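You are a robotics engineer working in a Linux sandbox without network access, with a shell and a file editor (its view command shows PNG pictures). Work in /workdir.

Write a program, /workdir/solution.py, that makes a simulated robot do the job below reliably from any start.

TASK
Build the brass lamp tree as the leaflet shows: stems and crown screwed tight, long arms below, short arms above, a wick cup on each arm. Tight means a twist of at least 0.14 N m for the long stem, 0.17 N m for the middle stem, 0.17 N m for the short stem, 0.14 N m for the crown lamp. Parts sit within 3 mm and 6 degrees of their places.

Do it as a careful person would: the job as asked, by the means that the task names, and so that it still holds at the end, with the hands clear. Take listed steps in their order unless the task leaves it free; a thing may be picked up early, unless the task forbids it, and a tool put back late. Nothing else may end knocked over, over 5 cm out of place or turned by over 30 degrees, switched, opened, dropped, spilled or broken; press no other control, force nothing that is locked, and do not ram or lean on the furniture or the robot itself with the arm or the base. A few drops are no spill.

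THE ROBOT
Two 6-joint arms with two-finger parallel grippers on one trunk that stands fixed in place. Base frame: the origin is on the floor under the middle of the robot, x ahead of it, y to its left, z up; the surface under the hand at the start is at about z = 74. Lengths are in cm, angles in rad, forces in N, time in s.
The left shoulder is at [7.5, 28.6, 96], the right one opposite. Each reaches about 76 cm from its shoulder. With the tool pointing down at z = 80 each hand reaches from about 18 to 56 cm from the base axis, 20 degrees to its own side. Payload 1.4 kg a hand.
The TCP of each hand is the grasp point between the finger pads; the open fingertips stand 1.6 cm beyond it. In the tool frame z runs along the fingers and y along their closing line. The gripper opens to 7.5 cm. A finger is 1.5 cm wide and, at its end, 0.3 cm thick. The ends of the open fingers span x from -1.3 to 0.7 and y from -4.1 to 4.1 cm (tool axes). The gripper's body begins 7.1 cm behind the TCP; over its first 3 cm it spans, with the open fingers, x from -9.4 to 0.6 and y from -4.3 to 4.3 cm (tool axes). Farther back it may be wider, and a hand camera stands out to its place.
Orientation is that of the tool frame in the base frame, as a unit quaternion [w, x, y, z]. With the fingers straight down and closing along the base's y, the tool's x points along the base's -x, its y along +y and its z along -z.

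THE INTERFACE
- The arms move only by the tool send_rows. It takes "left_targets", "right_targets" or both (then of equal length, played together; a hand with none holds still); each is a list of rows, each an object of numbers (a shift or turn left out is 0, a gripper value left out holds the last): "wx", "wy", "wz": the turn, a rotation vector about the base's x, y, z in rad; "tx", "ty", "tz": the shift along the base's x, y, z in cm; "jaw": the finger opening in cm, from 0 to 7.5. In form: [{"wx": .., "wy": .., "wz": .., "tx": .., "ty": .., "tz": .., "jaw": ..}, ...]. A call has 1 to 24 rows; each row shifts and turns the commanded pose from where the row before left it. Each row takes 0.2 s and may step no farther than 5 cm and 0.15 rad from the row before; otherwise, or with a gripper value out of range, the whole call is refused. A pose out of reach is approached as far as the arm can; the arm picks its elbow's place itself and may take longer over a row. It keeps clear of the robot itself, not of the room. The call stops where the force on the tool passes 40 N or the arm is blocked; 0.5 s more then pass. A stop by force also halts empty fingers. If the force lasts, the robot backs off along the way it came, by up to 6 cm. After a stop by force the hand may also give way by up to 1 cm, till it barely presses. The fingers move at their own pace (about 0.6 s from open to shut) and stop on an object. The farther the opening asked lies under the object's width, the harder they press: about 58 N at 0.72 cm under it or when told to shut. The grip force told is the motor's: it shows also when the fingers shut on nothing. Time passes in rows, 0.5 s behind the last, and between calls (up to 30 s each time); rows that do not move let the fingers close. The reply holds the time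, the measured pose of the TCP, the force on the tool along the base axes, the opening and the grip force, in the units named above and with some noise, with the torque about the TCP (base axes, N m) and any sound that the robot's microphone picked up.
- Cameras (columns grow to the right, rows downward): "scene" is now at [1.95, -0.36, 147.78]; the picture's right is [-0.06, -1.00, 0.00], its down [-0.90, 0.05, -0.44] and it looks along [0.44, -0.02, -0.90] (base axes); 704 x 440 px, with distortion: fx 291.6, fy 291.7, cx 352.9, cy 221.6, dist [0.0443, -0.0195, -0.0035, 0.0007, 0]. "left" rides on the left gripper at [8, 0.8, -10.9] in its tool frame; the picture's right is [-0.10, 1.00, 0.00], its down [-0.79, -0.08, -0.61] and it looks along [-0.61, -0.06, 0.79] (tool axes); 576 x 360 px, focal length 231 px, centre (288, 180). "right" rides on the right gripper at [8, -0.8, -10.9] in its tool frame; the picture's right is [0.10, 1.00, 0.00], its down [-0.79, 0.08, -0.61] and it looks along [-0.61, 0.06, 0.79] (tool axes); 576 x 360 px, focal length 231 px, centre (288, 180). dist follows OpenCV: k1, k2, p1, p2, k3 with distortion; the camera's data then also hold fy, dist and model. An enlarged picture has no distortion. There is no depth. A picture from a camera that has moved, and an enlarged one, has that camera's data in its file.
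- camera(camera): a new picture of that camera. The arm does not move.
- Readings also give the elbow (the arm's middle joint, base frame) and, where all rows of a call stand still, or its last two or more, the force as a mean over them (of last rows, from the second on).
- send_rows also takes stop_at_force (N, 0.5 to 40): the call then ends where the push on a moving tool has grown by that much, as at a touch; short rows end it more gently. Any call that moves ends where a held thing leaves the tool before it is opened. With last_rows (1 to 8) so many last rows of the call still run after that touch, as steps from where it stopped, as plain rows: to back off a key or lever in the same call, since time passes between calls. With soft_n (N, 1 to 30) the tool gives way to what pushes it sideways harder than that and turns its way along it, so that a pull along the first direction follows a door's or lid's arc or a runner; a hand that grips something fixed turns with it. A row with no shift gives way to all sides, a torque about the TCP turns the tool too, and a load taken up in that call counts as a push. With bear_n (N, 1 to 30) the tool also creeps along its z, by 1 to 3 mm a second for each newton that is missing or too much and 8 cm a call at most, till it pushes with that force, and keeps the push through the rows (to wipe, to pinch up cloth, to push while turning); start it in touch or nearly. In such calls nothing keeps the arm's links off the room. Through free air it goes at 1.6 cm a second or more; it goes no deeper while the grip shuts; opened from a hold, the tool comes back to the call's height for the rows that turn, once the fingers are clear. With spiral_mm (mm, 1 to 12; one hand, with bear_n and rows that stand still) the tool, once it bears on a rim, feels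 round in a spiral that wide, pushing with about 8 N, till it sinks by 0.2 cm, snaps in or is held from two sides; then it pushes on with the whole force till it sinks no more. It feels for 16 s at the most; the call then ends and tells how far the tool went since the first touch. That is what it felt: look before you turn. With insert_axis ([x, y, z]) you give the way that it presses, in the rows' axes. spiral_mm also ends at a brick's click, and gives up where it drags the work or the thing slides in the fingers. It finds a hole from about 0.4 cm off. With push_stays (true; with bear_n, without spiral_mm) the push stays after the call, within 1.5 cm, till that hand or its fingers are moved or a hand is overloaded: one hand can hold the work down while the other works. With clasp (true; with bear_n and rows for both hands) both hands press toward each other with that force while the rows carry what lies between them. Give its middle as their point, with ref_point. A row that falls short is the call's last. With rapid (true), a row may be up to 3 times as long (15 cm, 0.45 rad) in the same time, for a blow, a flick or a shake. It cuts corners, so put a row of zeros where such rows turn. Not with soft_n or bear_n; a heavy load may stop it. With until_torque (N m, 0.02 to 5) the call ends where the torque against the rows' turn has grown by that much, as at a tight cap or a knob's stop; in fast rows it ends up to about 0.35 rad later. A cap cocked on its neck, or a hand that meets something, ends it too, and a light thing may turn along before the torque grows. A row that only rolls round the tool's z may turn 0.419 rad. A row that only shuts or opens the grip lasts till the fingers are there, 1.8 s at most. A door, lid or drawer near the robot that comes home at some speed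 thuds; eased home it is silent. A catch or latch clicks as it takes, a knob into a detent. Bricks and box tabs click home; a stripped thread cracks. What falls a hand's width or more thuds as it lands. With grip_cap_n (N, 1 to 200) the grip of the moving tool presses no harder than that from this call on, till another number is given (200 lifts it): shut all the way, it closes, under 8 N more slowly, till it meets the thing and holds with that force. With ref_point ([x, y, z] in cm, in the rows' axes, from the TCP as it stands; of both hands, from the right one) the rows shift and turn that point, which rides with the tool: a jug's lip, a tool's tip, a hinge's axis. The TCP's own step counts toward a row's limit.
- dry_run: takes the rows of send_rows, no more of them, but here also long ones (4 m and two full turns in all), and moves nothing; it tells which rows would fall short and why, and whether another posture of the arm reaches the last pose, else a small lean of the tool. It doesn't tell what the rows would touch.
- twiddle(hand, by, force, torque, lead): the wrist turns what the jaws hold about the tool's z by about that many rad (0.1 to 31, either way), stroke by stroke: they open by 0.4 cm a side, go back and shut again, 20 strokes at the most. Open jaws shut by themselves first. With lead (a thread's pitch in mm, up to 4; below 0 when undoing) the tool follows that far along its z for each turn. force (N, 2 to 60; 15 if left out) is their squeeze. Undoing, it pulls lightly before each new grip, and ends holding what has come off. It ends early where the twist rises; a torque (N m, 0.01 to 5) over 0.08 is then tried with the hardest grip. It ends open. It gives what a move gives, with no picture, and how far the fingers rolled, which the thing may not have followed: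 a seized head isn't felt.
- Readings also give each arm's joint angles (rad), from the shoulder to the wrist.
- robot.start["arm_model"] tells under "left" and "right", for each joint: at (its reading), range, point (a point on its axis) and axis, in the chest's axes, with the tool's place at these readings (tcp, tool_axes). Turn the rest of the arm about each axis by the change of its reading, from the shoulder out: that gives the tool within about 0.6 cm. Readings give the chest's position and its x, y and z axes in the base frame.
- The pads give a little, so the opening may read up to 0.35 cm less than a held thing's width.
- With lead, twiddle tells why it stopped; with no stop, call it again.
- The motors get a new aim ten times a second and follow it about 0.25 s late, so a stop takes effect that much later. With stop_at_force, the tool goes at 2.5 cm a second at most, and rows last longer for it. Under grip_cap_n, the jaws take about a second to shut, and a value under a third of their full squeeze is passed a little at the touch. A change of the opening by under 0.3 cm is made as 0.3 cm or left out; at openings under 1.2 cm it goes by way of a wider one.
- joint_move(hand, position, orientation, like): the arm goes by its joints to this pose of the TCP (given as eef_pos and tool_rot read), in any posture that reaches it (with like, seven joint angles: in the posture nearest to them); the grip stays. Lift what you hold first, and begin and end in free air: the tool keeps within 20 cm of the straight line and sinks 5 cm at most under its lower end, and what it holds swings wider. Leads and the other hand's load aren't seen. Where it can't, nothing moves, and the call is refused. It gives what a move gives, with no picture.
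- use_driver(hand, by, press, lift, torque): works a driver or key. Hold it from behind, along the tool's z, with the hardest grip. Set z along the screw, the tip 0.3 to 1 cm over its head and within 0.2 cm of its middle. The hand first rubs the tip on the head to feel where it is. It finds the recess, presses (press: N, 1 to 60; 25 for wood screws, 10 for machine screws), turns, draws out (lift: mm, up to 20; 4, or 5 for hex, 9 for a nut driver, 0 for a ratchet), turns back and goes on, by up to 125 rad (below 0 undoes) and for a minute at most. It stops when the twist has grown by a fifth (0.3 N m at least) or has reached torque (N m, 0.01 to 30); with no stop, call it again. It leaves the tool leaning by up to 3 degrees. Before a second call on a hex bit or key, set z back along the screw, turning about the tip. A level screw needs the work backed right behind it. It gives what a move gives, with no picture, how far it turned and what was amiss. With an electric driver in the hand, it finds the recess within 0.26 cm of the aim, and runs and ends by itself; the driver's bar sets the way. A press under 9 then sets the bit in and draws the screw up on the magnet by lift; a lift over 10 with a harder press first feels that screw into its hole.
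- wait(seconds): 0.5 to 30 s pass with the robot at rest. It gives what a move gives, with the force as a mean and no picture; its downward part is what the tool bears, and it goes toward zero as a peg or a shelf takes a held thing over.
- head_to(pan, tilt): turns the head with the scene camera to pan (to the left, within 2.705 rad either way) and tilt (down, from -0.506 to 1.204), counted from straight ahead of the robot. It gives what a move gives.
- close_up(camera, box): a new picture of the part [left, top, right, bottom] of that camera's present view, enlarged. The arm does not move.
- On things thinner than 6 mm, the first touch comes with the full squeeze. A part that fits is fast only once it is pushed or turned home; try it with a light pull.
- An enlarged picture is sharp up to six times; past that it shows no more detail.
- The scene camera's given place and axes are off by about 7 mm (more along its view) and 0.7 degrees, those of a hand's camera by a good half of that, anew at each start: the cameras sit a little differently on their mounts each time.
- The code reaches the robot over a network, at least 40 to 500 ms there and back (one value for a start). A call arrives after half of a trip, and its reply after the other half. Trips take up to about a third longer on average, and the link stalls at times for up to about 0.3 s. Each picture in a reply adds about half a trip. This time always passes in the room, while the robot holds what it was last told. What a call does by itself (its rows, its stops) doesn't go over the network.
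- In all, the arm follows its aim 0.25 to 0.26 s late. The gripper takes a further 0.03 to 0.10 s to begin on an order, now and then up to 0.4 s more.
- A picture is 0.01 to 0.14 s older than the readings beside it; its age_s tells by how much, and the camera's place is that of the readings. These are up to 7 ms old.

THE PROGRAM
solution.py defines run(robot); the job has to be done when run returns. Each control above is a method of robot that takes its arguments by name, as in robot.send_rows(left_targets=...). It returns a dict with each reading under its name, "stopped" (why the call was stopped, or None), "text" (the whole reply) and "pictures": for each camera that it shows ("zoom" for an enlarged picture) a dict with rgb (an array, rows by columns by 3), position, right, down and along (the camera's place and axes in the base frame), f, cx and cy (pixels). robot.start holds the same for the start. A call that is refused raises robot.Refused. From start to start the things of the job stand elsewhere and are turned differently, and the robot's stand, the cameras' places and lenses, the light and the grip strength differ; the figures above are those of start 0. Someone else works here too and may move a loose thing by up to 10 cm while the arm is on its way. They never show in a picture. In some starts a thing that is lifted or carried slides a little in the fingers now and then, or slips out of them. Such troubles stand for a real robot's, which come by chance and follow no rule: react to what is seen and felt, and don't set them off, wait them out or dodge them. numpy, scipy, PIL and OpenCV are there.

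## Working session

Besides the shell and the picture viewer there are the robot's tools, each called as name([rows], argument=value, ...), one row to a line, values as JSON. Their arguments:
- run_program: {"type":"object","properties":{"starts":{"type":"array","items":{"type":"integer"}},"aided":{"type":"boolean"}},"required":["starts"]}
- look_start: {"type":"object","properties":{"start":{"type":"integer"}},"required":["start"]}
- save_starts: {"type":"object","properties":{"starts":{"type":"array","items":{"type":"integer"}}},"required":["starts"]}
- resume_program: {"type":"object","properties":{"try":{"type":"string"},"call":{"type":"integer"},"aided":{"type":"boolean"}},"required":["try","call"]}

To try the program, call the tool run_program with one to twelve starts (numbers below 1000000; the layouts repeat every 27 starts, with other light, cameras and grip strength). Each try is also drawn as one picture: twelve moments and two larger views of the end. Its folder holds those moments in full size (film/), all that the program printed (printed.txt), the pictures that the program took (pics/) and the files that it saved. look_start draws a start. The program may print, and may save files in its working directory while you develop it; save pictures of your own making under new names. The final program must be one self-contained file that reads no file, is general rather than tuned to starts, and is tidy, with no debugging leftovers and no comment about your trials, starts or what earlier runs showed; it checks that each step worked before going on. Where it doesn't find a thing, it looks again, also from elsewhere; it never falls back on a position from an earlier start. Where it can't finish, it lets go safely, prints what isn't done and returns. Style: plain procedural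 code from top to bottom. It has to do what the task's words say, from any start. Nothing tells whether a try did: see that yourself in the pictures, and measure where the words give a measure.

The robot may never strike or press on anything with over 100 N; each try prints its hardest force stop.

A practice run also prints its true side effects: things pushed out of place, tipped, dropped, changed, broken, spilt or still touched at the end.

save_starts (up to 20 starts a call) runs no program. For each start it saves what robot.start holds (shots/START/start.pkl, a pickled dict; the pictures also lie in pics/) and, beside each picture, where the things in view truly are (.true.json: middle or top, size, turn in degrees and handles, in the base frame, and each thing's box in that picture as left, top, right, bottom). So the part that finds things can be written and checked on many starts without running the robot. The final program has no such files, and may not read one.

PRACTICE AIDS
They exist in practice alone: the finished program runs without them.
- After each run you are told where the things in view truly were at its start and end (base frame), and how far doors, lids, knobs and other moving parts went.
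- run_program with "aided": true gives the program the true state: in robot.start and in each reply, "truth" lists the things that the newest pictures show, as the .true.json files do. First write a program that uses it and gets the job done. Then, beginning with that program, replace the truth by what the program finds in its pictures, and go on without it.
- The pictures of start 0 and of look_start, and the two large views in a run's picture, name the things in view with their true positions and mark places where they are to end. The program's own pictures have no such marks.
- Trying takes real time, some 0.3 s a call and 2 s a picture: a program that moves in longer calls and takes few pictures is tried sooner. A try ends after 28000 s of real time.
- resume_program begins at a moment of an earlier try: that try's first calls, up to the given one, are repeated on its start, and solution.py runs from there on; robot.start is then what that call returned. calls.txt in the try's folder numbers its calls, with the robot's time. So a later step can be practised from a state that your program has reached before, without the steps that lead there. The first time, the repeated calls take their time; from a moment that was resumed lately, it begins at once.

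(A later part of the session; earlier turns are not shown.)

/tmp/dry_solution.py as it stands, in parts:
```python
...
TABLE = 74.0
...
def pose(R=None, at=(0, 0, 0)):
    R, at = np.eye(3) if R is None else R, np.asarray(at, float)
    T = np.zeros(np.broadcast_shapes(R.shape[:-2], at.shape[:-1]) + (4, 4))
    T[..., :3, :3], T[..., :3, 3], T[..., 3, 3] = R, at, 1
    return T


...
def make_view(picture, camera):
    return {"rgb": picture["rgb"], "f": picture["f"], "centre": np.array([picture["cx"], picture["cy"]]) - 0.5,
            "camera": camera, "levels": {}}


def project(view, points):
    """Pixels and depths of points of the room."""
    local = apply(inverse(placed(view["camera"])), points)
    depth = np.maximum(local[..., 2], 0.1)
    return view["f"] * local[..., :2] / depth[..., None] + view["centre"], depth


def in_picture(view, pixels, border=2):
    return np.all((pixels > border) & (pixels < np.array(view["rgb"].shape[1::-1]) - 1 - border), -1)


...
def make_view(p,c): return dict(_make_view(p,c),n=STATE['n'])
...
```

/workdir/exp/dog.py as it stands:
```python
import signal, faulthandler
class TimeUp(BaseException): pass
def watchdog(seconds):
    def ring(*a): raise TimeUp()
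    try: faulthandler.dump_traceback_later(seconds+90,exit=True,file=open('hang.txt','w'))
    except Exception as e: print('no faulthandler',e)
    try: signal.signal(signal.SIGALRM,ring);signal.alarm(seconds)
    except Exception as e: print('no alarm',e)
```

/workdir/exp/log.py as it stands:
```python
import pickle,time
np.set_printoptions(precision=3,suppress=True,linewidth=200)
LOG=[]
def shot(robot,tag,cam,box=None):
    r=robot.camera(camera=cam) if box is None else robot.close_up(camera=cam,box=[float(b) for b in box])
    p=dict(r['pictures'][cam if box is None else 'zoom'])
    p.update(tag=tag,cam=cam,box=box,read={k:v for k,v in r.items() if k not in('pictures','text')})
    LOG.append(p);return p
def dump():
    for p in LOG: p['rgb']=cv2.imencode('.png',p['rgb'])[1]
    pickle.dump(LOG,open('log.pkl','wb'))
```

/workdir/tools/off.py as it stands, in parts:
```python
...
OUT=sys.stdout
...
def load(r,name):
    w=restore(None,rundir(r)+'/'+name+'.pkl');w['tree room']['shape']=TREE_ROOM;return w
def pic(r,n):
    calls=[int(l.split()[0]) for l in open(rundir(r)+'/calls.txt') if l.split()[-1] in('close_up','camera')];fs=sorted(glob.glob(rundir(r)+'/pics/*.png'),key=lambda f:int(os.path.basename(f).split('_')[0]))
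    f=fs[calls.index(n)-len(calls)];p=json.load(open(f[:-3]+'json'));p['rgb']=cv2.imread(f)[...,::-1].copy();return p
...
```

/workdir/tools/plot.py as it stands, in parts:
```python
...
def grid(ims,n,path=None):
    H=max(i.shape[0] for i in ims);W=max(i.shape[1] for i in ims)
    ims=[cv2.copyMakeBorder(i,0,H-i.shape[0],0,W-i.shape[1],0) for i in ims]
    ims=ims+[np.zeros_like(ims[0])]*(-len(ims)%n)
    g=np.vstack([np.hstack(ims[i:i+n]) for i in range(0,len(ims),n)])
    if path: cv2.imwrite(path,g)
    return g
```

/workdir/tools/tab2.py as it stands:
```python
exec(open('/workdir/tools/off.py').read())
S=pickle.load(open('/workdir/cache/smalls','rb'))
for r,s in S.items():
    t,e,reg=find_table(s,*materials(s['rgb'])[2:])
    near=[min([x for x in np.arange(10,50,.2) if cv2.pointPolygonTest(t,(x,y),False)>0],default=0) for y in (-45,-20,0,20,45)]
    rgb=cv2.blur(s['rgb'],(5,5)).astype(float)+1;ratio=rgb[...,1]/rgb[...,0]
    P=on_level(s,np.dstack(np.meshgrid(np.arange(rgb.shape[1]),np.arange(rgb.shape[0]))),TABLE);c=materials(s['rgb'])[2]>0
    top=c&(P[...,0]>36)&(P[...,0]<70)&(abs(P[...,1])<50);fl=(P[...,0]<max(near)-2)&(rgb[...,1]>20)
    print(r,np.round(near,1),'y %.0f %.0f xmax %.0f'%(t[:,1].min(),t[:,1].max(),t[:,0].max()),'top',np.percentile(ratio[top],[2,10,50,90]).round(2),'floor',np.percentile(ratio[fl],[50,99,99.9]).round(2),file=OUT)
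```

```bash
cd /workdir && sed -i 's/np.percentile(ratio\[fl\],\[50,99,99.9\]).round(2)/np.percentile(ratio[fl],[50,99,99.9]).round(2) if fl.any() else 0/' tools/tab2.py && timeout 500 python tools/tab2.py
```

```text
022_start10 [22.6 22.6 22.6 22.4 22.4] y -72 62 xmax 87 top [1.12 1.27 1.32 1.36] floor [1.01 1.08 1.1 ]
022_start4 [26.8 26.8 27.  27.  27.2] y -70 61 xmax 87 top [1.13 1.26 1.3  1.34] floor [0.95 1.07 1.08]
027_start10 [22.6 22.6 22.6 22.4 22.4] y -72 62 xmax 86 top [1.12 1.27 1.32 1.36] floor [1.01 1.08 1.09]
028_start27 [27.6 27.2 27.  26.8 26.6] y -65 67 xmax 87 top [1.12 1.25 1.3  1.34] floor [0.95 1.07 1.08]
028_start28 [27.8 27.6 27.4 27.2 26.8] y -71 63 xmax 86 top [1.14 1.29 1.33 1.38] floor [0.97 1.09 1.1 ]
028_start29 [28.2 28.  27.8 27.8 27.6] y -67 64 xmax 86 top [1.12 1.26 1.31 1.35] floor [0.96 1.07 1.09]
028_start30 [18.  17.6 17.4 17.  16.6] y -61 70 xmax 87 top [1.09 1.19 1.23 1.27] floor 0
028_start31 [26.  26.  26.2 26.2 26.2] y -69 63 xmax 86 top [1.12 1.25 1.29 1.33] floor [0.95 1.07 1.08]
028_start32 [ 0.  47.6  0.   0.   0. ] y -44 -14 xmax 59 top [1.13 1.16 1.19 1.34] floor [1.81 1.97 2.02]
028_start40 [25.8 26.  26.  26.2 26.2] y -64 66 xmax 87 top [1.08 1.18 1.22 1.26] floor [0.9  1.   1.01]
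028_start44 [26.2 26.2 26.4 26.4 26.6] y -62 71 xmax 87 top [1.11 1.24 1.29 1.33] floor [0.94 1.06 1.08]
030_start54 [27.4 27.2 27.  26.8 26.6] y -65 66 xmax 86 top [1.12 1.26 1.3  1.35] floor [0.96 1.08 1.09]
030_start55 [26.8 26.8 26.8 26.8 26.8] y -71 60 xmax 87 top [1.14 1.29 1.34 1.38] floor [0.97 1.1  1.11]
030_start56 [28.2 28.2 28.  28.  27.8] y -66 67 xmax 86 top [1.11 1.25 1.3  1.34] floor [0.95 1.07 1.08]
030_start57 [18.4 18.2 18.2 18.  17.8] y -60 72 xmax 86 top [1.14 1.28 1.33 1.37] floor [1.02 1.05 1.06]
030_start58 [27.2 27.6 27.8 28.  28.4] y -72 59 xmax 86 top [1.15 1.29 1.34 1.38] floor [0.98 1.1  1.11]
030_start59 [21.  21.2 21.2 21.2 21.2] y -66 68 xmax 86 top [1.09 1.21 1.26 1.29] floor [0.94 1.03 1.05]
030_start60 [22.8 22.8 22.8 22.8 23. ] y -73 60 xmax 86 top [1.17 1.29 1.34 1.38] floor [1.02 1.1  1.11]
030_start61 [31.2 31.4 31.4 31.4 31.6] y -69 61 xmax 86 top [1.12 1.24 1.29 1.33] floor [0.94 1.06 1.07]
030_start62 [28.4 28.2 28.  28.  27.8] y -72 63 xmax 86 top [1.11 1.25 1.3  1.35] floor [0.96 1.08 1.09]
030_start63 [26.2 26.  26.  25.8 25.8] y -60 70 xmax 86 top [1.11 1.23 1.27 1.31] floor [0.92 1.04 1.05]
030_start64 [21.2 21.4 21.6 21.8 22. ] y -68 62 xmax 87 top [1.09 1.24 1.28 1.32] floor [0.97 1.05 1.06]
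030_start65 [23.2 23.  22.8 22.6 22.4] y -61 72 xmax 87 top [1.13 1.27 1.31 1.35] floor [1.   1.07 1.09]
032_start66 [31.8 31.6 31.4 31.2 31. ] y -55 77 xmax 87 top [1.11 1.21 1.25 1.29] floor [0.92 1.03 1.05]
032_start67 [26.  26.2 26.4 26.6 26.8] y -67 66 xmax 87 top [1.14 1.3  1.35 1.39] floor [0.98 1.11 1.12]
032_start68 [27.8 27.6 27.4 27.4 27. ] y -61 71 xmax 86 top [1.09 1.21 1.26 1.3 ] floor [0.92 1.03 1.04]
032_start69 [16.6 16.8 17.2 17.4 17.6] y -75 58 xmax 86 top [1.12 1.27 1.32 1.37] floor 0
032_start70 [29.  28.8 28.6 28.4 28. ] y -67 64 xmax 86 top [1.13 1.25 1.3  1.35] floor [0.96 1.07 1.08]
032_start71 [26.6 26.6 26.6 26.6 26.6] y -60 71 xmax 86 top [1.1  1.23 1.27 1.31] floor [0.93 1.05 1.06]
032_start72 [32.2 32.4 32.4 32.6 32.8] y -59 74 xmax 87 top [1.1  1.2  1.24 1.28] floor [0.91 1.03 1.03]
032_start73 [22.2 22.2 22.4 22.6 22.6] y -70 62 xmax 87 top [1.11 1.24 1.28 1.32] floor [0.98 1.05 1.06]
032_start74 [16.6 17.  17.2 17.6 18. ] y -67 65 xmax 86 top [1.12 1.29 1.33 1.38] floor 0
032_start75 [28.6 28.2 27.8 27.6 27.2] y -69 61 xmax 87 top [1.14 1.27 1.32 1.37] floor [0.97 1.09 1.1 ]
032_start76 [26.  26.2 26.4 26.6 27. ] y -78 54 xmax 86 top [1.15 1.25 1.29 1.33] floor [0.94 1.06 1.08]
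032_start77 [24.8 22.6 20.8 19.2 19.8] y -81 77 xmax 86 top [1.21 1.41 1.47 1.52] floor [1.07 1.21 1.22]
033_start1038 [30.8 30.8 30.8 31.  31. ] y -54 75 xmax 86 top [1.09 1.19 1.23 1.27] floor [0.9  1.01 1.02]
033_start1039 [26.8 26.6 26.4 26.2 26. ] y -64 65 xmax 87 top [1.12 1.26 1.31 1.35] floor [0.95 1.07 1.09]
033_start1040 [28.  27.8 27.6 27.4 27.2] y -59 73 xmax 86 top [1.09 1.22 1.27 1.31] floor [0.93 1.04 1.06]
033_start1044 [30.  26.6 24.  21.2 23. ] y -59 75 xmax 86 top [1.15 1.31 1.36 1.41] floor [1.   1.13 1.14]
033_start1049 [25.8 25.8 25.8 26.  26. ] y -72 60 xmax 86 top [1.09 1.2  1.25 1.29] floor [0.91 1.03 1.04]
033_start1066 [25.  25.2 25.6 25.8 26. ] y -67 66 xmax 86 top [1.11 1.24 1.29 1.33] floor [0.94 1.06 1.08]
033_start1067 [27.6 27.4 27.2 27.  26.8] y -60 72 xmax 87 top [1.11 1.27 1.32 1.37] floor [0.96 1.08 1.1 ]
033_start1071 [31.8 32.  32.2 32.4 32.4] y -60 74 xmax 86 top [1.14 1.27 1.32 1.36] floor [0.97 1.09 1.1 ]
```

```bash
cd /workdir && sed -n 52,242p src/50_find.py; grep -n "def yellowness" -A6 src/*.py; grep -n "def make_view" -A24 src/40_fit.py
```

```text
def floor_under(points, boards):
    """The height of the table, of a board or of the foot under each point."""
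    floor = np.full(points.shape[:-1], TABLE)
    for board in boards:
        x, y, _ = np.moveaxis(apply(inverse(board["T"]), points), -1, 0)
        half_x, half_y, top = board["shape"]["box"][1]
        height = np.where((x > half_x - RAIL + 0.1) & (board["kind"] == "rack"), top, BOARD)
        if board["kind"] == "foot":
            height = np.interp(np.hypot(x, y), (2, 5.55, 5.9, 5.95), (2.7, 1.2, 0.8, 0))
        floor = np.where((abs(x) < half_x - 0.1) & (abs(y) < half_y - 0.1), TABLE + height, floor)
    return floor


def settle(view, thing, boards):
    """Slides a thing along the line of sight until it rests on the table or a board."""
    sight = placed(view["camera"])[:3, 3] - middle(thing)
    points = apply(thing["T"], skin(thing["shape"]))
    lifts = (TABLE - points[:, 2].min() + np.arange(0, 3.3, 0.05))[:, None] * sight / sight[2]
    tried = points + lifts[:, None]
    clear = np.mean(tried[..., 2] < floor_under(tried, boards) - 0.06, 1) < 0.01
    thing["T"] = moved(thing["T"], lifts[np.argmax(clear)])


def near_board(point, boards, reach):
    return any(shape_distance(b["shape"], apply(inverse(b["T"]), point)) < reach for b in boards)


def find_boards(view, small, wood):
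    boards = []
    for pixels in blobs(opened(wood, 5), 1500)[:4]:
        (x, y), size, angle = cv2.minAreaRect(on_level(small, pixels[::3], TABLE + 1.2)[:, :2].astype(np.float32))
        kind = "rack" if max(size) > 22 else "peg board"
        if 11 < max(size) < 36 and min(size) > 3.5 and all(b["kind"] != kind for b in boards):
            yaw = wrap(np.radians(angle) + (np.pi / 2 if size[0] > size[1] else 0), np.pi)
            tries = []
            for extra in (-0.04, 0, 0.04, np.pi):
                board = make_thing(kind, shift(x, y, TABLE) @ turn(2, yaw + extra))
                board["T"] = moved(board["T"], likely_shifts(view, [board], [], 3.0)[0])
                settle(view, board, [])
                shares, _, _ = fit([(view, board)], [belief(board, [1, 1, 0.001], [1e-4, 1e-4, 0.1])],
                                   spreads=(0.3, 0.2, 0.1, 0.06))
                tries.append((shares[0], board))
            share, board = max(tries, key=lambda t: t[0])
            boards += [board] * bool(share > 0.3)
    return boards


def attitudes(kind, leaning):
    """Rests and rotations in which to look for a kind: lying on the table, or propped up anyhow."""
    rests = RESTS[kind]
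    if leaning and "arm" in kind:
        rests = [(roll, pitch) for roll in (0, 30, -30, 60, -60, 90, -90, 120, -120) for pitch in (-18, 2, 22)]
    elif leaning:
        rests = [(0, pitch) for pitch in ((55, 70, 82, 95, 108, 122) if "stem" in kind else (12, 28, 50, 85))]
    found = []
    for rest, (roll, pitch) in enumerate(np.radians(rests)):
        yaws = [0] if pitch == 0 and "arm" not in kind else np.arange(24) * np.pi / 12
        found += [(rest, turn(2, yaw) @ turn(1, pitch) @ turn(0, roll)) for yaw in yaws]
    return found


def best_cover(small, evidence, pixels, kind, R):
    """How well a kind, turned by R, can cover the patch of those pixels, and the thing that does so."""
    shape, centre = SHAPES[kind], on_level(small, pixels.mean(0), TABLE + 1.2)
    scale = small["f"] / project(small, centre)[1]
    half = int(shape["radius"] * scale * 1.2) + 2
    corner = np.round(pixels.mean(0)).astype(int) - half
    thing = make_thing(kind, moved(R, centre - apply(R, shape["middle"])))
    stamp = paint(np.zeros((2 * half, 2 * half), np.uint8), small, thing, 1, corner)
    x, y, w, h = cv2.boundingRect(stamp)
    start = np.minimum(pixels.min(0), pixels.max(0) - [w, h]) - 4
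    size = np.maximum(pixels.max(0), pixels.min(0) + [w, h]) + 5 - start
    window = cv2.getRectSubPix(evidence, size.tolist(), (start + (size - 1) / 2).tolist())
    scores = cv2.matchTemplate(window, stamp[y:y + h, x:x + w].astype(np.float32), cv2.TM_CCORR)
    _, score, _, best = cv2.minMaxLoc(scores)
    slide = placed(small["camera"])[:3, :2] @ (start + best - corner - [x, y]) / scale
    return score / len(pixels), dict(thing, T=moved(thing["T"], slide))


def silhouette_guesses(small, evidence, pixels, kinds, leaning):
    """A few different things whose silhouettes cover the patch well."""
    soft, rough, hopeless = cv2.GaussianBlur(evidence, (0, 0), 1.0), [], set()
    for kind in kinds:
        for rest, R in attitudes(kind, leaning):
            if kind not in hopeless:
                score = best_cover(small, soft, pixels, kind, R)[0]
                rough.append((score, (kind, rest), R))
                hopeless |= {kind} if score < -3.5 else set()
    rough = sorted(rough, key=lambda g: -g[0])[:150]
    varied = [g for k, g in enumerate(rough) if sum(better[1] == g[1] for better in rough[:k]) < 2][:14]
    guesses = [max((best_cover(small, evidence, pixels, kind, turn(2, yaw) @ R) for yaw in (-0.09, 0, 0.09)),
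                   key=lambda g: g[0]) for _, (kind, _), R in varied]
    guesses.sort(key=lambda g: oddness(g[1]) - g[0])
    return [thing for score, thing in guesses[:6] if score > guesses[0][0] - 0.2]


def oddness(thing):
    """A small handicap for a thing that has fallen over."""
    return 0.07 * (thing["T"][..., 2, 2] < 0.9) * ("arm" not in thing["kind"] and "stem" not in thing["kind"])


def overlap(small, evidence, thing, pixels):
    """1 where a thing's silhouette is just the patch of those pixels, less where either stands out."""
    corner = np.round(project(small, middle(thing))[0]).astype(int) - 110
    stamp = paint(np.zeros((221, 221), np.uint8), small, thing, 1, corner)
    window = cv2.getRectSubPix(evidence, (221, 221), (corner + 110.0).tolist())
    local = np.clip(pixels - corner, 0, 220)
    covered = cv2.dilate(stamp, None)[local[:, 1], local[:, 0]].sum()
    bare = -np.minimum(window, 0)[cv2.erode(stamp, None) > 0].sum()
    return covered / len(pixels), bare / max(stamp.sum(), 1)


def turn_to_slots(views, hub, others):
    """Turns a hub about its axis until its slots lie on the dark places of its face."""
    angles = np.arange(120) * np.pi / 60
    period = 120 // SLOTS[hub["kind"]]
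    darkness = np.zeros(120)
    for view in views:
        eye = placed(view["camera"])[:3, 3]
        face = HUB_HEIGHT * (apply(inverse(placed(hub)), eye)[2] > 0)
        ring = apply(placed(hub) @ turn(2, angles), [(SLOT_RADIUS + d, 0, face) for d in (-0.2, 0, 0.2)])
        pixels = project(view, ring)[0]
        covered = hidden_from(eye, ring.reshape(-1, 3), [o for o in others if o is not hub]).reshape(120, 3)
        seen = in_picture(view, pixels) & ~covered
        if seen.sum() > 30:
            red = colours_at(view, pixels, 1)[..., 0]
            darkness += np.sum(seen * np.clip(0.55 - red / (np.percentile(red[seen], 70) + 1), -0.15, 0.3), 1)
    folded = darkness.reshape(-1, period).sum(0)
    best = np.argmax(sum(np.roll(folded, k) * (5 - abs(k)) for k in range(-4, 5)))
    hub["T"] = hub["T"] @ turn(2, wrap(angles[best], angles[period]))


def identify(view, small, evidence, pixels, kinds, boards, others):
    """The thing that a patch of brass shows, or None."""
    best = (0, {"quality": 0})
    by_board = near_board(on_level(small, pixels.mean(0), TABLE + 1.2), boards, 5)
    for leaning in (False, True)[:1 + by_board]:
        for thing in silhouette_guesses(small, evidence, pixels, kinds, leaning):
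            settle(view, thing, boards)
            tilt = 0.25 if leaning else 0.02 if "arm" in thing["kind"] or thing["T"][2, 2] < 0.9 else 0.002
            for spreads in ((0.25, 0.15, 0.1), (0.07, 0.04)):
                if "hub" in thing["kind"]:
                    turn_to_slots([view], thing, others)
                shares, _, _ = fit([(view, thing)], [belief(thing, [1, 1, tilt * 4], [tilt, tilt, 0.3])], others, spreads)
                settle(view, thing, boards)
            covered, bare = overlap(small, evidence, thing, pixels)
            thing["quality"] = 0.6 * shares[0] + 0.4 * covered - 2 * bare - 0.02 * leaning - oddness(thing)
            best = max(best, (thing["quality"] + 0.5 * covered, thing), key=lambda b: b[0])
        if best[1]["quality"] > 0.84:
            break
    return best[1] if best[1]["quality"] > 0.52 else None


def brass_evidence(small, region, boards):
    """1 where the view shows a part, -1 where it shows none, about 0 where the rail could hide one."""
    brass, wood, _, _ = materials(small["rgb"])
    wooden, rail = np.zeros_like(brass), np.zeros_like(brass)
    for board in boards:
        paint(wooden, small, board, 1)
        if board["kind"] == "rack":
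            paint(rail, small, dict(board, shape=RAIL_SHAPE), 1)
    pale = wood & cv2.dilate(brass, None, iterations=4) | (small["rgb"][..., 0] > 200) & region
    brass |= pale & (1 - cv2.dilate(wooden, None, iterations=2))
    _, labels, stats, _ = cv2.connectedComponentsWithStats(1 - brass, connectivity=4)
    return np.where(brass | (stats[labels, 4] < 110), 1, np.where(rail, -0.15, -1)).astype(np.float32)


def find_parts(view, small, region, kinds, boards, known):
    """Things of those kinds in a region of the small view, apart from the known frames, and the places of other brass."""
    evidence = brass_evidence(small, region, boards)
    found, puzzles, covers, given_up = [], [], list(known), np.zeros_like(region)
    for _ in range(45):
        if covers:
            taken = np.zeros_like(region)
            for frame in covers:
                paint(taken, small, frame, 1)
            evidence[cv2.dilate(taken, None, iterations=2) > 0] = 0
        patches = blobs(((evidence > 0) & (region > 0) & (given_up == 0)).astype(np.uint8), 45)
        if not patches:
            break
        thing = identify(view, small, evidence, patches[0], kinds, boards, boards + known + found)
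        covers = [thing] if thing else []
        found += covers
        if not thing:
            given_up[patches[0][:, 1], patches[0][:, 0]] = 1
            puzzles.append(on_level(small, patches[0].mean(0), TABLE + 1.2))
    return found, puzzles


def find_table(small, cloth, paper):
src/40_fit.py:117:def yellowness(rgb):
src/40_fit.py-118-    """About 0.7 on brass, 0.35 on wood and 0 on the table, the leaflet and the robot."""
src/40_fit.py-119-    warm = (rgb[..., 0] + rgb[..., 1]) / 2
src/40_fit.py-120-    return (warm - rgb[..., 2]) / (warm + 6)
src/40_fit.py-121-
src/40_fit.py-122-
src/40_fit.py-123-def contrast(a, b):
21:def make_view(picture, camera):
22-    return {"rgb": picture["rgb"], "f": picture["f"], "centre": np.array([picture["cx"], picture["cy"]]) - 0.5,
23-            "camera": camera, "levels": {}}
24-
25-
26-def project(view, points):
27-    """Pixels and depths of points of the room."""
28-    local = apply(inverse(placed(view["camera"])), points)
29-    depth = np.maximum(local[..., 2], 0.1)
30-    return view["f"] * local[..., :2] / depth[..., None] + view["centre"], depth
31-
32-
33-def in_picture(view, pixels, border=2):
34-    return np.all((pixels > border) & (pixels < np.array(view["rgb"].shape[1::-1]) - 1 - border), -1)
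35-
36-
37-def paint(canvas, view, frame, value, corner=(0, 0)):
38-    """Fills the silhouette of a frame's shape on a canvas that begins at that corner of the view."""
39-    relative = inverse(placed(view["camera"])) @ placed(frame)
40-    for solid in frame["shape"]["solids"]:
41-        local = apply(relative, solid["slices"])
42-        pixels = view["f"] * local[..., :2] / np.maximum(local[..., 2:], 0.5) + view["centre"] - corner
43-        for outline in np.round(pixels * 8).astype(np.int32):
44-            cv2.fillPoly(canvas, [cv2.convexHull(outline) if "at" in solid else outline], value, shift=3)
45-    for x, y, z, radius in carry_balls(relative, frame["shape"].get("balls", np.zeros((0, 4)))):
```

```bash
cd /workdir && cat > tools/tab3.py <<'E'
exec(open('/workdir/tools/off.py').read())
S=pickle.load(open('/workdir/cache/smalls','rb'))
def tc(rgb):
    p=rgb[::3,::3].reshape(-1,3).astype(np.float32);p=p[p.min(1)>25];g=p[:,1]/p[:,0]
    return np.median(p[abs(g-np.percentile(g,80))<0.08],0)
for r,s in S.items():
    c=tc(s['rgb']);o=[]
    for n in (23,26,41,44):
        try: 
            d=tc(pic(r,n)['rgb']);o.append('%.2f %.2f %3.0f |'%(d[1]/d[0],d[1]/d[2],d[1]))
        except: pass
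    print(r,'%.2f %.2f %3.0f ||'%(c[1]/c[0],c[1]/c[2],c[1]),*o,file=OUT)
E
timeout 500 python tools/tab3.py
```

```text
022_start10 1.33 1.12 109 || 1.32 1.12 116 | 1.28 1.14 133 | 1.27 1.12  95 |
022_start4 1.32 1.13 103 || 1.32 1.13 111 | 1.25 1.16 104 |
027_start10 1.33 1.14 109 || 1.33 1.12 116 | 1.28 1.13 133 |
028_start27 1.31 1.15 117 || 1.21 1.21  86 | 1.27 1.18 119 | 1.24 1.16  89 |
028_start28 1.35 1.13 123 || 1.33 1.10 129 |
028_start29 1.33 1.14 109 || 1.35 1.15 113 | 1.33 1.15 114 |
028_start30 1.22 1.24 110 || 1.17 1.21 108 | 1.29 1.18 116 |
028_start31 1.31 1.17 110 || 1.25 1.15 129 | 1.26 1.19 108 | 1.22 1.16  96 |
028_start32 1.90 0.91 114 || 1.27 1.15 105 | 1.89 0.90 115 |
028_start40 1.23 1.22 101 || 1.21 1.18 109 | 1.27 1.17 122 | 1.28 1.19  95 |
028_start44 1.29 1.20 110 || 1.31 1.20 119 | 1.25 1.19 101 |
030_start54 1.31 1.16 113 || 1.28 1.18 120 | 1.27 1.18 100 |
030_start55 1.35 1.12 104 || 1.31 1.13 111 | 1.30 1.12  99 |
030_start56 1.31 1.13 111 || 1.41 1.09 116 | 1.42 1.10 118 |
030_start57 1.33 1.14 109 || 1.32 1.15  98 | 1.27 1.14  99 |
030_start58 1.35 1.14 107 || 1.27 1.17 131 | 1.27 1.17 121 |
030_start59 1.25 1.20 114 || 1.25 1.19 124 | 1.25 1.21 128 |
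030_start60 1.34 1.14 114 || 1.28 1.14 113 | 1.30 1.15 113 |
030_start61 1.30 1.16 100 || 1.31 1.17 110 | 1.26 1.18 110 |
030_start62 1.31 1.15 113 || 1.29 1.18 116 | 1.29 1.20 115 |
030_start63 1.27 1.16 117 || 1.37 1.11 112 | 1.35 1.11 108 |
030_start64 1.28 1.18 104 || 1.29 1.15 106 | 1.30 1.14 104 |
030_start65 1.31 1.15 106 || 1.29 1.15 124 | 1.29 1.16 125 |
032_start66 1.27 1.20 114 ||
032_start67 1.36 1.15  98 || 1.30 1.14 109 | 1.30 1.14 104 |
032_start68 1.27 1.15  98 || 1.31 1.11 114 | 1.30 1.11 112 |
032_start69 1.34 1.18 111 || 1.29 1.18 103 | 1.25 1.18 100 |
032_start70 1.30 1.17 103 || 1.28 1.15 122 | 1.29 1.16 116 |
032_start71 1.29 1.17 117 || 1.25 1.24 119 | 1.24 1.23 113 |
032_start72 1.26 1.19 111 || 0.90 1.21 149 | 1.30 1.16 116 |
032_start73 1.28 1.18 110 || 1.28 1.17 115 | 1.27 1.18 116 |
032_start74 1.33 1.13 104 || 1.31 1.14 127 | 1.29 1.14 121 |
032_start75 1.33 1.18  97 || 1.31 1.10 140 | 1.33 1.12 125 |
032_start76 1.29 1.18 106 || 1.31 1.16 130 | 1.31 1.17 126 |
032_start77 1.49 1.06 125 || 1.30 1.16 139 | 1.32 1.16 100 |
033_start1038 1.24 1.17 110 || 1.34 1.12  99 | 1.32 1.11  90 |
033_start1039 1.32 1.18 112 || 1.33 1.17 120 | 1.34 1.16 111 |
033_start1040 1.27 1.19 113 || 1.28 1.16 128 | 1.28 1.17 123 |
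033_start1044 1.37 1.14 122 || 1.31 1.17 110 | 1.29 1.16 125 |
033_start1049 1.27 1.17 109 || 1.26 1.17 117 | 1.29 1.16 130 |
033_start1066 1.31 1.18 110 || 1.29 1.18 120 | 1.26 1.19 123 |
033_start1067 1.34 1.15  99 || 1.31 1.15 109 | 1.32 1.14 111 |
033_start1071 1.34 1.17 111 || 1.29 1.17 121 | 1.26 1.17 130 |
```

```bash
cd /workdir && python - <<'E'
exec(open('/workdir/tools/off.py').read())
S=pickle.load(open('/workdir/cache/smalls','rb'))
ims=[cv2.resize(S[k]['rgb'][...,::-1],(800,330)) for k in ('028_start32','032_start77','028_start30','033_start1044')]
grid(ims,2,'/workdir/pics/m.png')
E
```

```text
(no output)
```

View /workdir/pics/m.png

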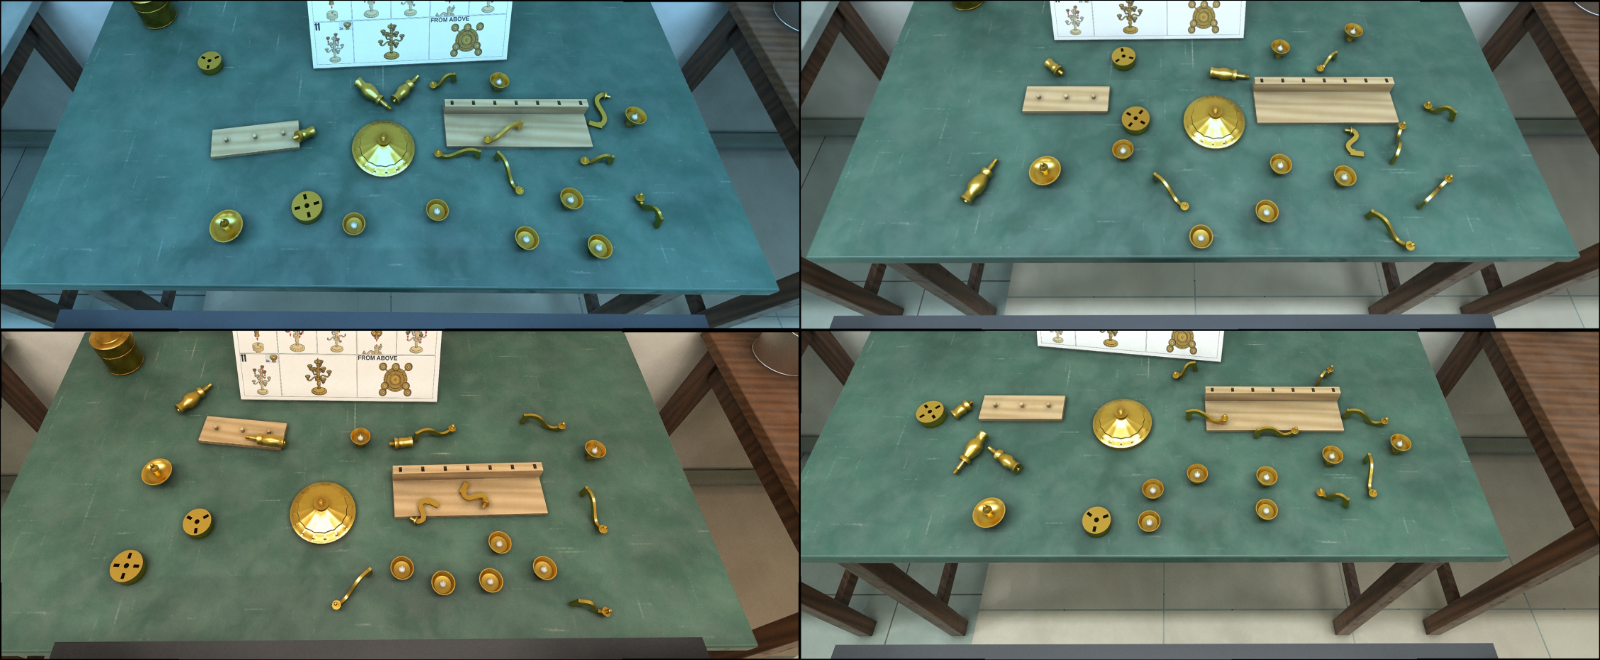

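save_starts(starts=[2000,2001,2002,2003,2004,2005,2006,2007,2008,2009,2010,2011,2012,2013,2014,2015,2016,2017,2018,2019])

```text
shots/2000: start.pkl, pics/000_scene.true.json, pics/000_right.true.json, pics/000_left.true.json
shots/2001: start.pkl, pics/000_scene.true.json, pics/000_right.true.json, pics/000_left.true.json
shots/2002: start.pkl, pics/000_scene.true.json, pics/000_right.true.json, pics/000_left.true.json
shots/2003: start.pkl, pics/000_scene.true.json, pics/000_right.true.json, pics/000_left.true.json
shots/2004: start.pkl, pics/000_scene.true.json, pics/000_right.true.json, pics/000_left.true.json
shots/2005: start.pkl, pics/000_scene.true.json, pics/000_right.true.json, pics/000_left.true.json
shots/2006: start.pkl, pics/000_scene.true.json, pics/000_right.true.json, pics/000_left.true.json
shots/2007: start.pkl, pics/000_scene.true.json, pics/000_right.true.json, pics/000_left.true.json
shots/2008: start.pkl, pics/000_scene.true.json, pics/000_right.true.json, pics/000_left.true.json
shots/2009: start.pkl, pics/000_scene.true.json, pics/000_right.true.json, pics/000_left.true.json
shots/2010: start.pkl, pics/000_scene.true.json, pics/000_right.true.json, pics/000_left.true.json
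shots/2011: start.pkl, pics/000_scene.true.json, pics/000_right.true.json, pics/000_left.true.json
shots/2012: start.pkl, pics/000_scene.true.json, pics/000_right.true.json, pics/000_left.true.json
shots/2013: start.pkl, pics/000_scene.true.json, pics/000_right.true.json, pics/000_left.true.json
shots/2014: start.pkl, pics/000_scene.true.json, pics/000_right.true.json, pics/000_left.true.json
shots/2015: start.pkl, pics/000_scene.true.json, pics/000_right.true.json, pics/000_left.true.json
shots/2016: start.pkl, pics/000_scene.true.json, pics/000_right.true.json, pics/000_left.true.json
shots/2017: start.pkl, pics/000_scene.true.json, pics/000_right.true.json, pics/000_left.true.json
shots/2018: start.pkl, pics/000_scene.true.json, pics/000_right.true.json, pics/000_left.true.json
shots/2019: start.pkl, pics/000_scene.true.json, pics/000_right.true.json, pics/000_left.true.json
```

```bash
cd /workdir; ls shots | tr '\n' ' '
```

```text
0 1 10 11 12 13 14 15 16 17 18 19 2 20 2000 2001 2002 2003 2004 2005 2006 2007 2008 2009 2010 2011 2012 2013 2014 2015 2016 2017 2018 2019 21 22 23 24 25 26 3 39 4 40 5 6 7 8 9 93 94 
```

save_starts(starts=[2020,2021,2022,2023,2024,2025,2026,2027,2028,2029,2030,2031,2032,2033,2034,2035,2036,2037,2038,2039])

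```text
shots/2020: start.pkl, pics/000_scene.true.json, pics/000_right.true.json, pics/000_left.true.json
shots/2021: start.pkl, pics/000_scene.true.json, pics/000_right.true.json, pics/000_left.true.json
shots/2022: start.pkl, pics/000_scene.true.json, pics/000_right.true.json, pics/000_left.true.json
shots/2023: start.pkl, pics/000_scene.true.json, pics/000_right.true.json, pics/000_left.true.json
shots/2024: start.pkl, pics/000_scene.true.json, pics/000_right.true.json, pics/000_left.true.json
shots/2025: start.pkl, pics/000_scene.true.json, pics/000_right.true.json, pics/000_left.true.json
shots/2026: start.pkl, pics/000_scene.true.json, pics/000_right.true.json, pics/000_left.true.json
shots/2027: start.pkl, pics/000_scene.true.json, pics/000_right.true.json, pics/000_left.true.json
shots/2028: start.pkl, pics/000_scene.true.json, pics/000_right.true.json, pics/000_left.true.json
shots/2029: start.pkl, pics/000_scene.true.json, pics/000_right.true.json, pics/000_left.true.json
shots/2030: start.pkl, pics/000_scene.true.json, pics/000_right.true.json, pics/000_left.true.json
shots/2031: start.pkl, pics/000_scene.true.json, pics/000_right.true.json, pics/000_left.true.json
shots/2032: start.pkl, pics/000_scene.true.json, pics/000_right.true.json, pics/000_left.true.json
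shots/2033: start.pkl, pics/000_scene.true.json, pics/000_right.true.json, pics/000_left.true.json
shots/2034: start.pkl, pics/000_scene.true.json, pics/000_right.true.json, pics/000_left.true.json
shots/2035: start.pkl, pics/000_scene.true.json, pics/000_right.true.json, pics/000_left.true.json
shots/2036: start.pkl, pics/000_scene.true.json, pics/000_right.true.json, pics/000_left.true.json
shots/2037: start.pkl, pics/000_scene.true.json, pics/000_right.true.json, pics/000_left.true.json
shots/2038: start.pkl, pics/000_scene.true.json, pics/000_right.true.json, pics/000_left.true.json
shots/2039: start.pkl, pics/000_scene.true.json, pics/000_right.true.json, pics/000_left.true.json
```

```bash
cd /workdir && cat > tools/tab4.py <<'E'
exec(open('/workdir/tools/off.py').read())
ims=[]
for d in sorted(os.listdir('/workdir/shots'),key=int):
    st=pickle.load(open('/workdir/shots/%s/start.pkl'%d,'rb'));o=[];odd=0
    for c in ('scene','left','right'):
        p=st['pictures'][c];v=make_view(p,{'T':pose(np.c_[p['right'],p['down'],p['along']],p['position'])})
        pts=np.array([(x,y,TABLE) for x in range(35,70) for y in range(-50,50)]);px=project(v,pts)[0];px=px[in_picture(v,px)].astype(int)
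        m=np.median(p['rgb'][px[:,1],px[:,0]],0);o.append('%.2f %.2f %3.0f |'%(m[1]/m[0],m[1]/m[2],m[1]))
        odd|=abs(m[1]/m[0]-1.29)>.1 or abs(m[1]/m[2]-1.17)>.08 or not 85<m[1]<135
    if odd: print(d,*o,file=OUT);ims+=[cv2.resize(st['pictures'][c]['rgb'][...,::-1],(288,180)) for c in ('scene','left','right')]
grid(ims,6,'/workdir/pics/m.png')
E
timeout 500 python tools/tab4.py
```

```text
0 1.24 1.17  84 | 1.30 1.16 116 | 1.25 1.18 111 |
1 1.26 1.20  96 | 1.31 1.20 122 | 1.20 1.27 116 |
5 1.25 1.26  86 | 1.30 1.22 126 | 1.28 1.20 116 |
12 1.29 1.17  89 | 1.46 1.11 111 | 1.32 1.18 100 |
13 1.26 1.21  82 | 1.32 1.21  99 | 1.27 1.21  99 |
15 1.15 1.22  83 | 1.28 1.21 128 | 1.23 1.21  92 |
18 1.27 1.23  95 | 1.31 1.16  92 | 1.19 1.20 108 |
20 1.28 1.21  82 | 1.36 1.16 117 | 1.27 1.21 108 |
22 1.19 1.26  83 | 1.26 1.24  97 | 1.22 1.28 101 |
25 1.34 1.18  90 | 1.27 1.23 102 | 1.27 1.27 102 |
93 1.26 1.18  77 | 1.29 1.21 110 | 1.27 1.18  93 |
2000 1.25 1.23  79 | 1.23 1.20 106 | 1.36 1.17 103 |
2001 1.26 1.22  83 | 1.27 1.24 107 | 1.26 1.26  93 |
2002 1.35 1.14  88 | 1.19 1.26 112 | 1.26 1.19 117 |
2004 1.32 1.14  90 | 1.17 1.21 128 | 1.22 1.23 101 |
2005 1.29 1.12  99 | 1.30 1.18 113 | 1.39 1.11 117 |
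2007 1.26 1.20  83 | 1.28 1.20 109 | 1.32 1.15 112 |
2009 1.28 1.23  91 | 1.23 1.27 114 | 1.24 1.24 114 |
2012 1.27 1.21  81 | 1.27 1.23  98 | 1.29 1.17 116 |
2015 1.26 1.16 148 | 1.26 1.24 117 | 1.27 1.20 102 |
2018 1.32 1.13  78 | 1.24 1.19 117 | 1.38 1.15 123 |
2025 1.23 1.19  81 | 1.25 1.23  96 | 1.27 1.19 114 |
2028 1.24 1.31  94 | 1.23 1.25 114 | 1.23 1.26 116 |
2030 1.27 1.20  85 | 1.26 1.22 115 | 1.29 1.20 100 |
2032 1.27 1.21  85 | 1.31 1.21 117 | 1.28 1.21 104 |
2034 1.11 1.29  94 | 1.24 1.21 102 | 1.25 1.20 119 |
2036 1.25 1.22  89 | 1.25 1.25 105 | 1.25 1.21 132 |
```

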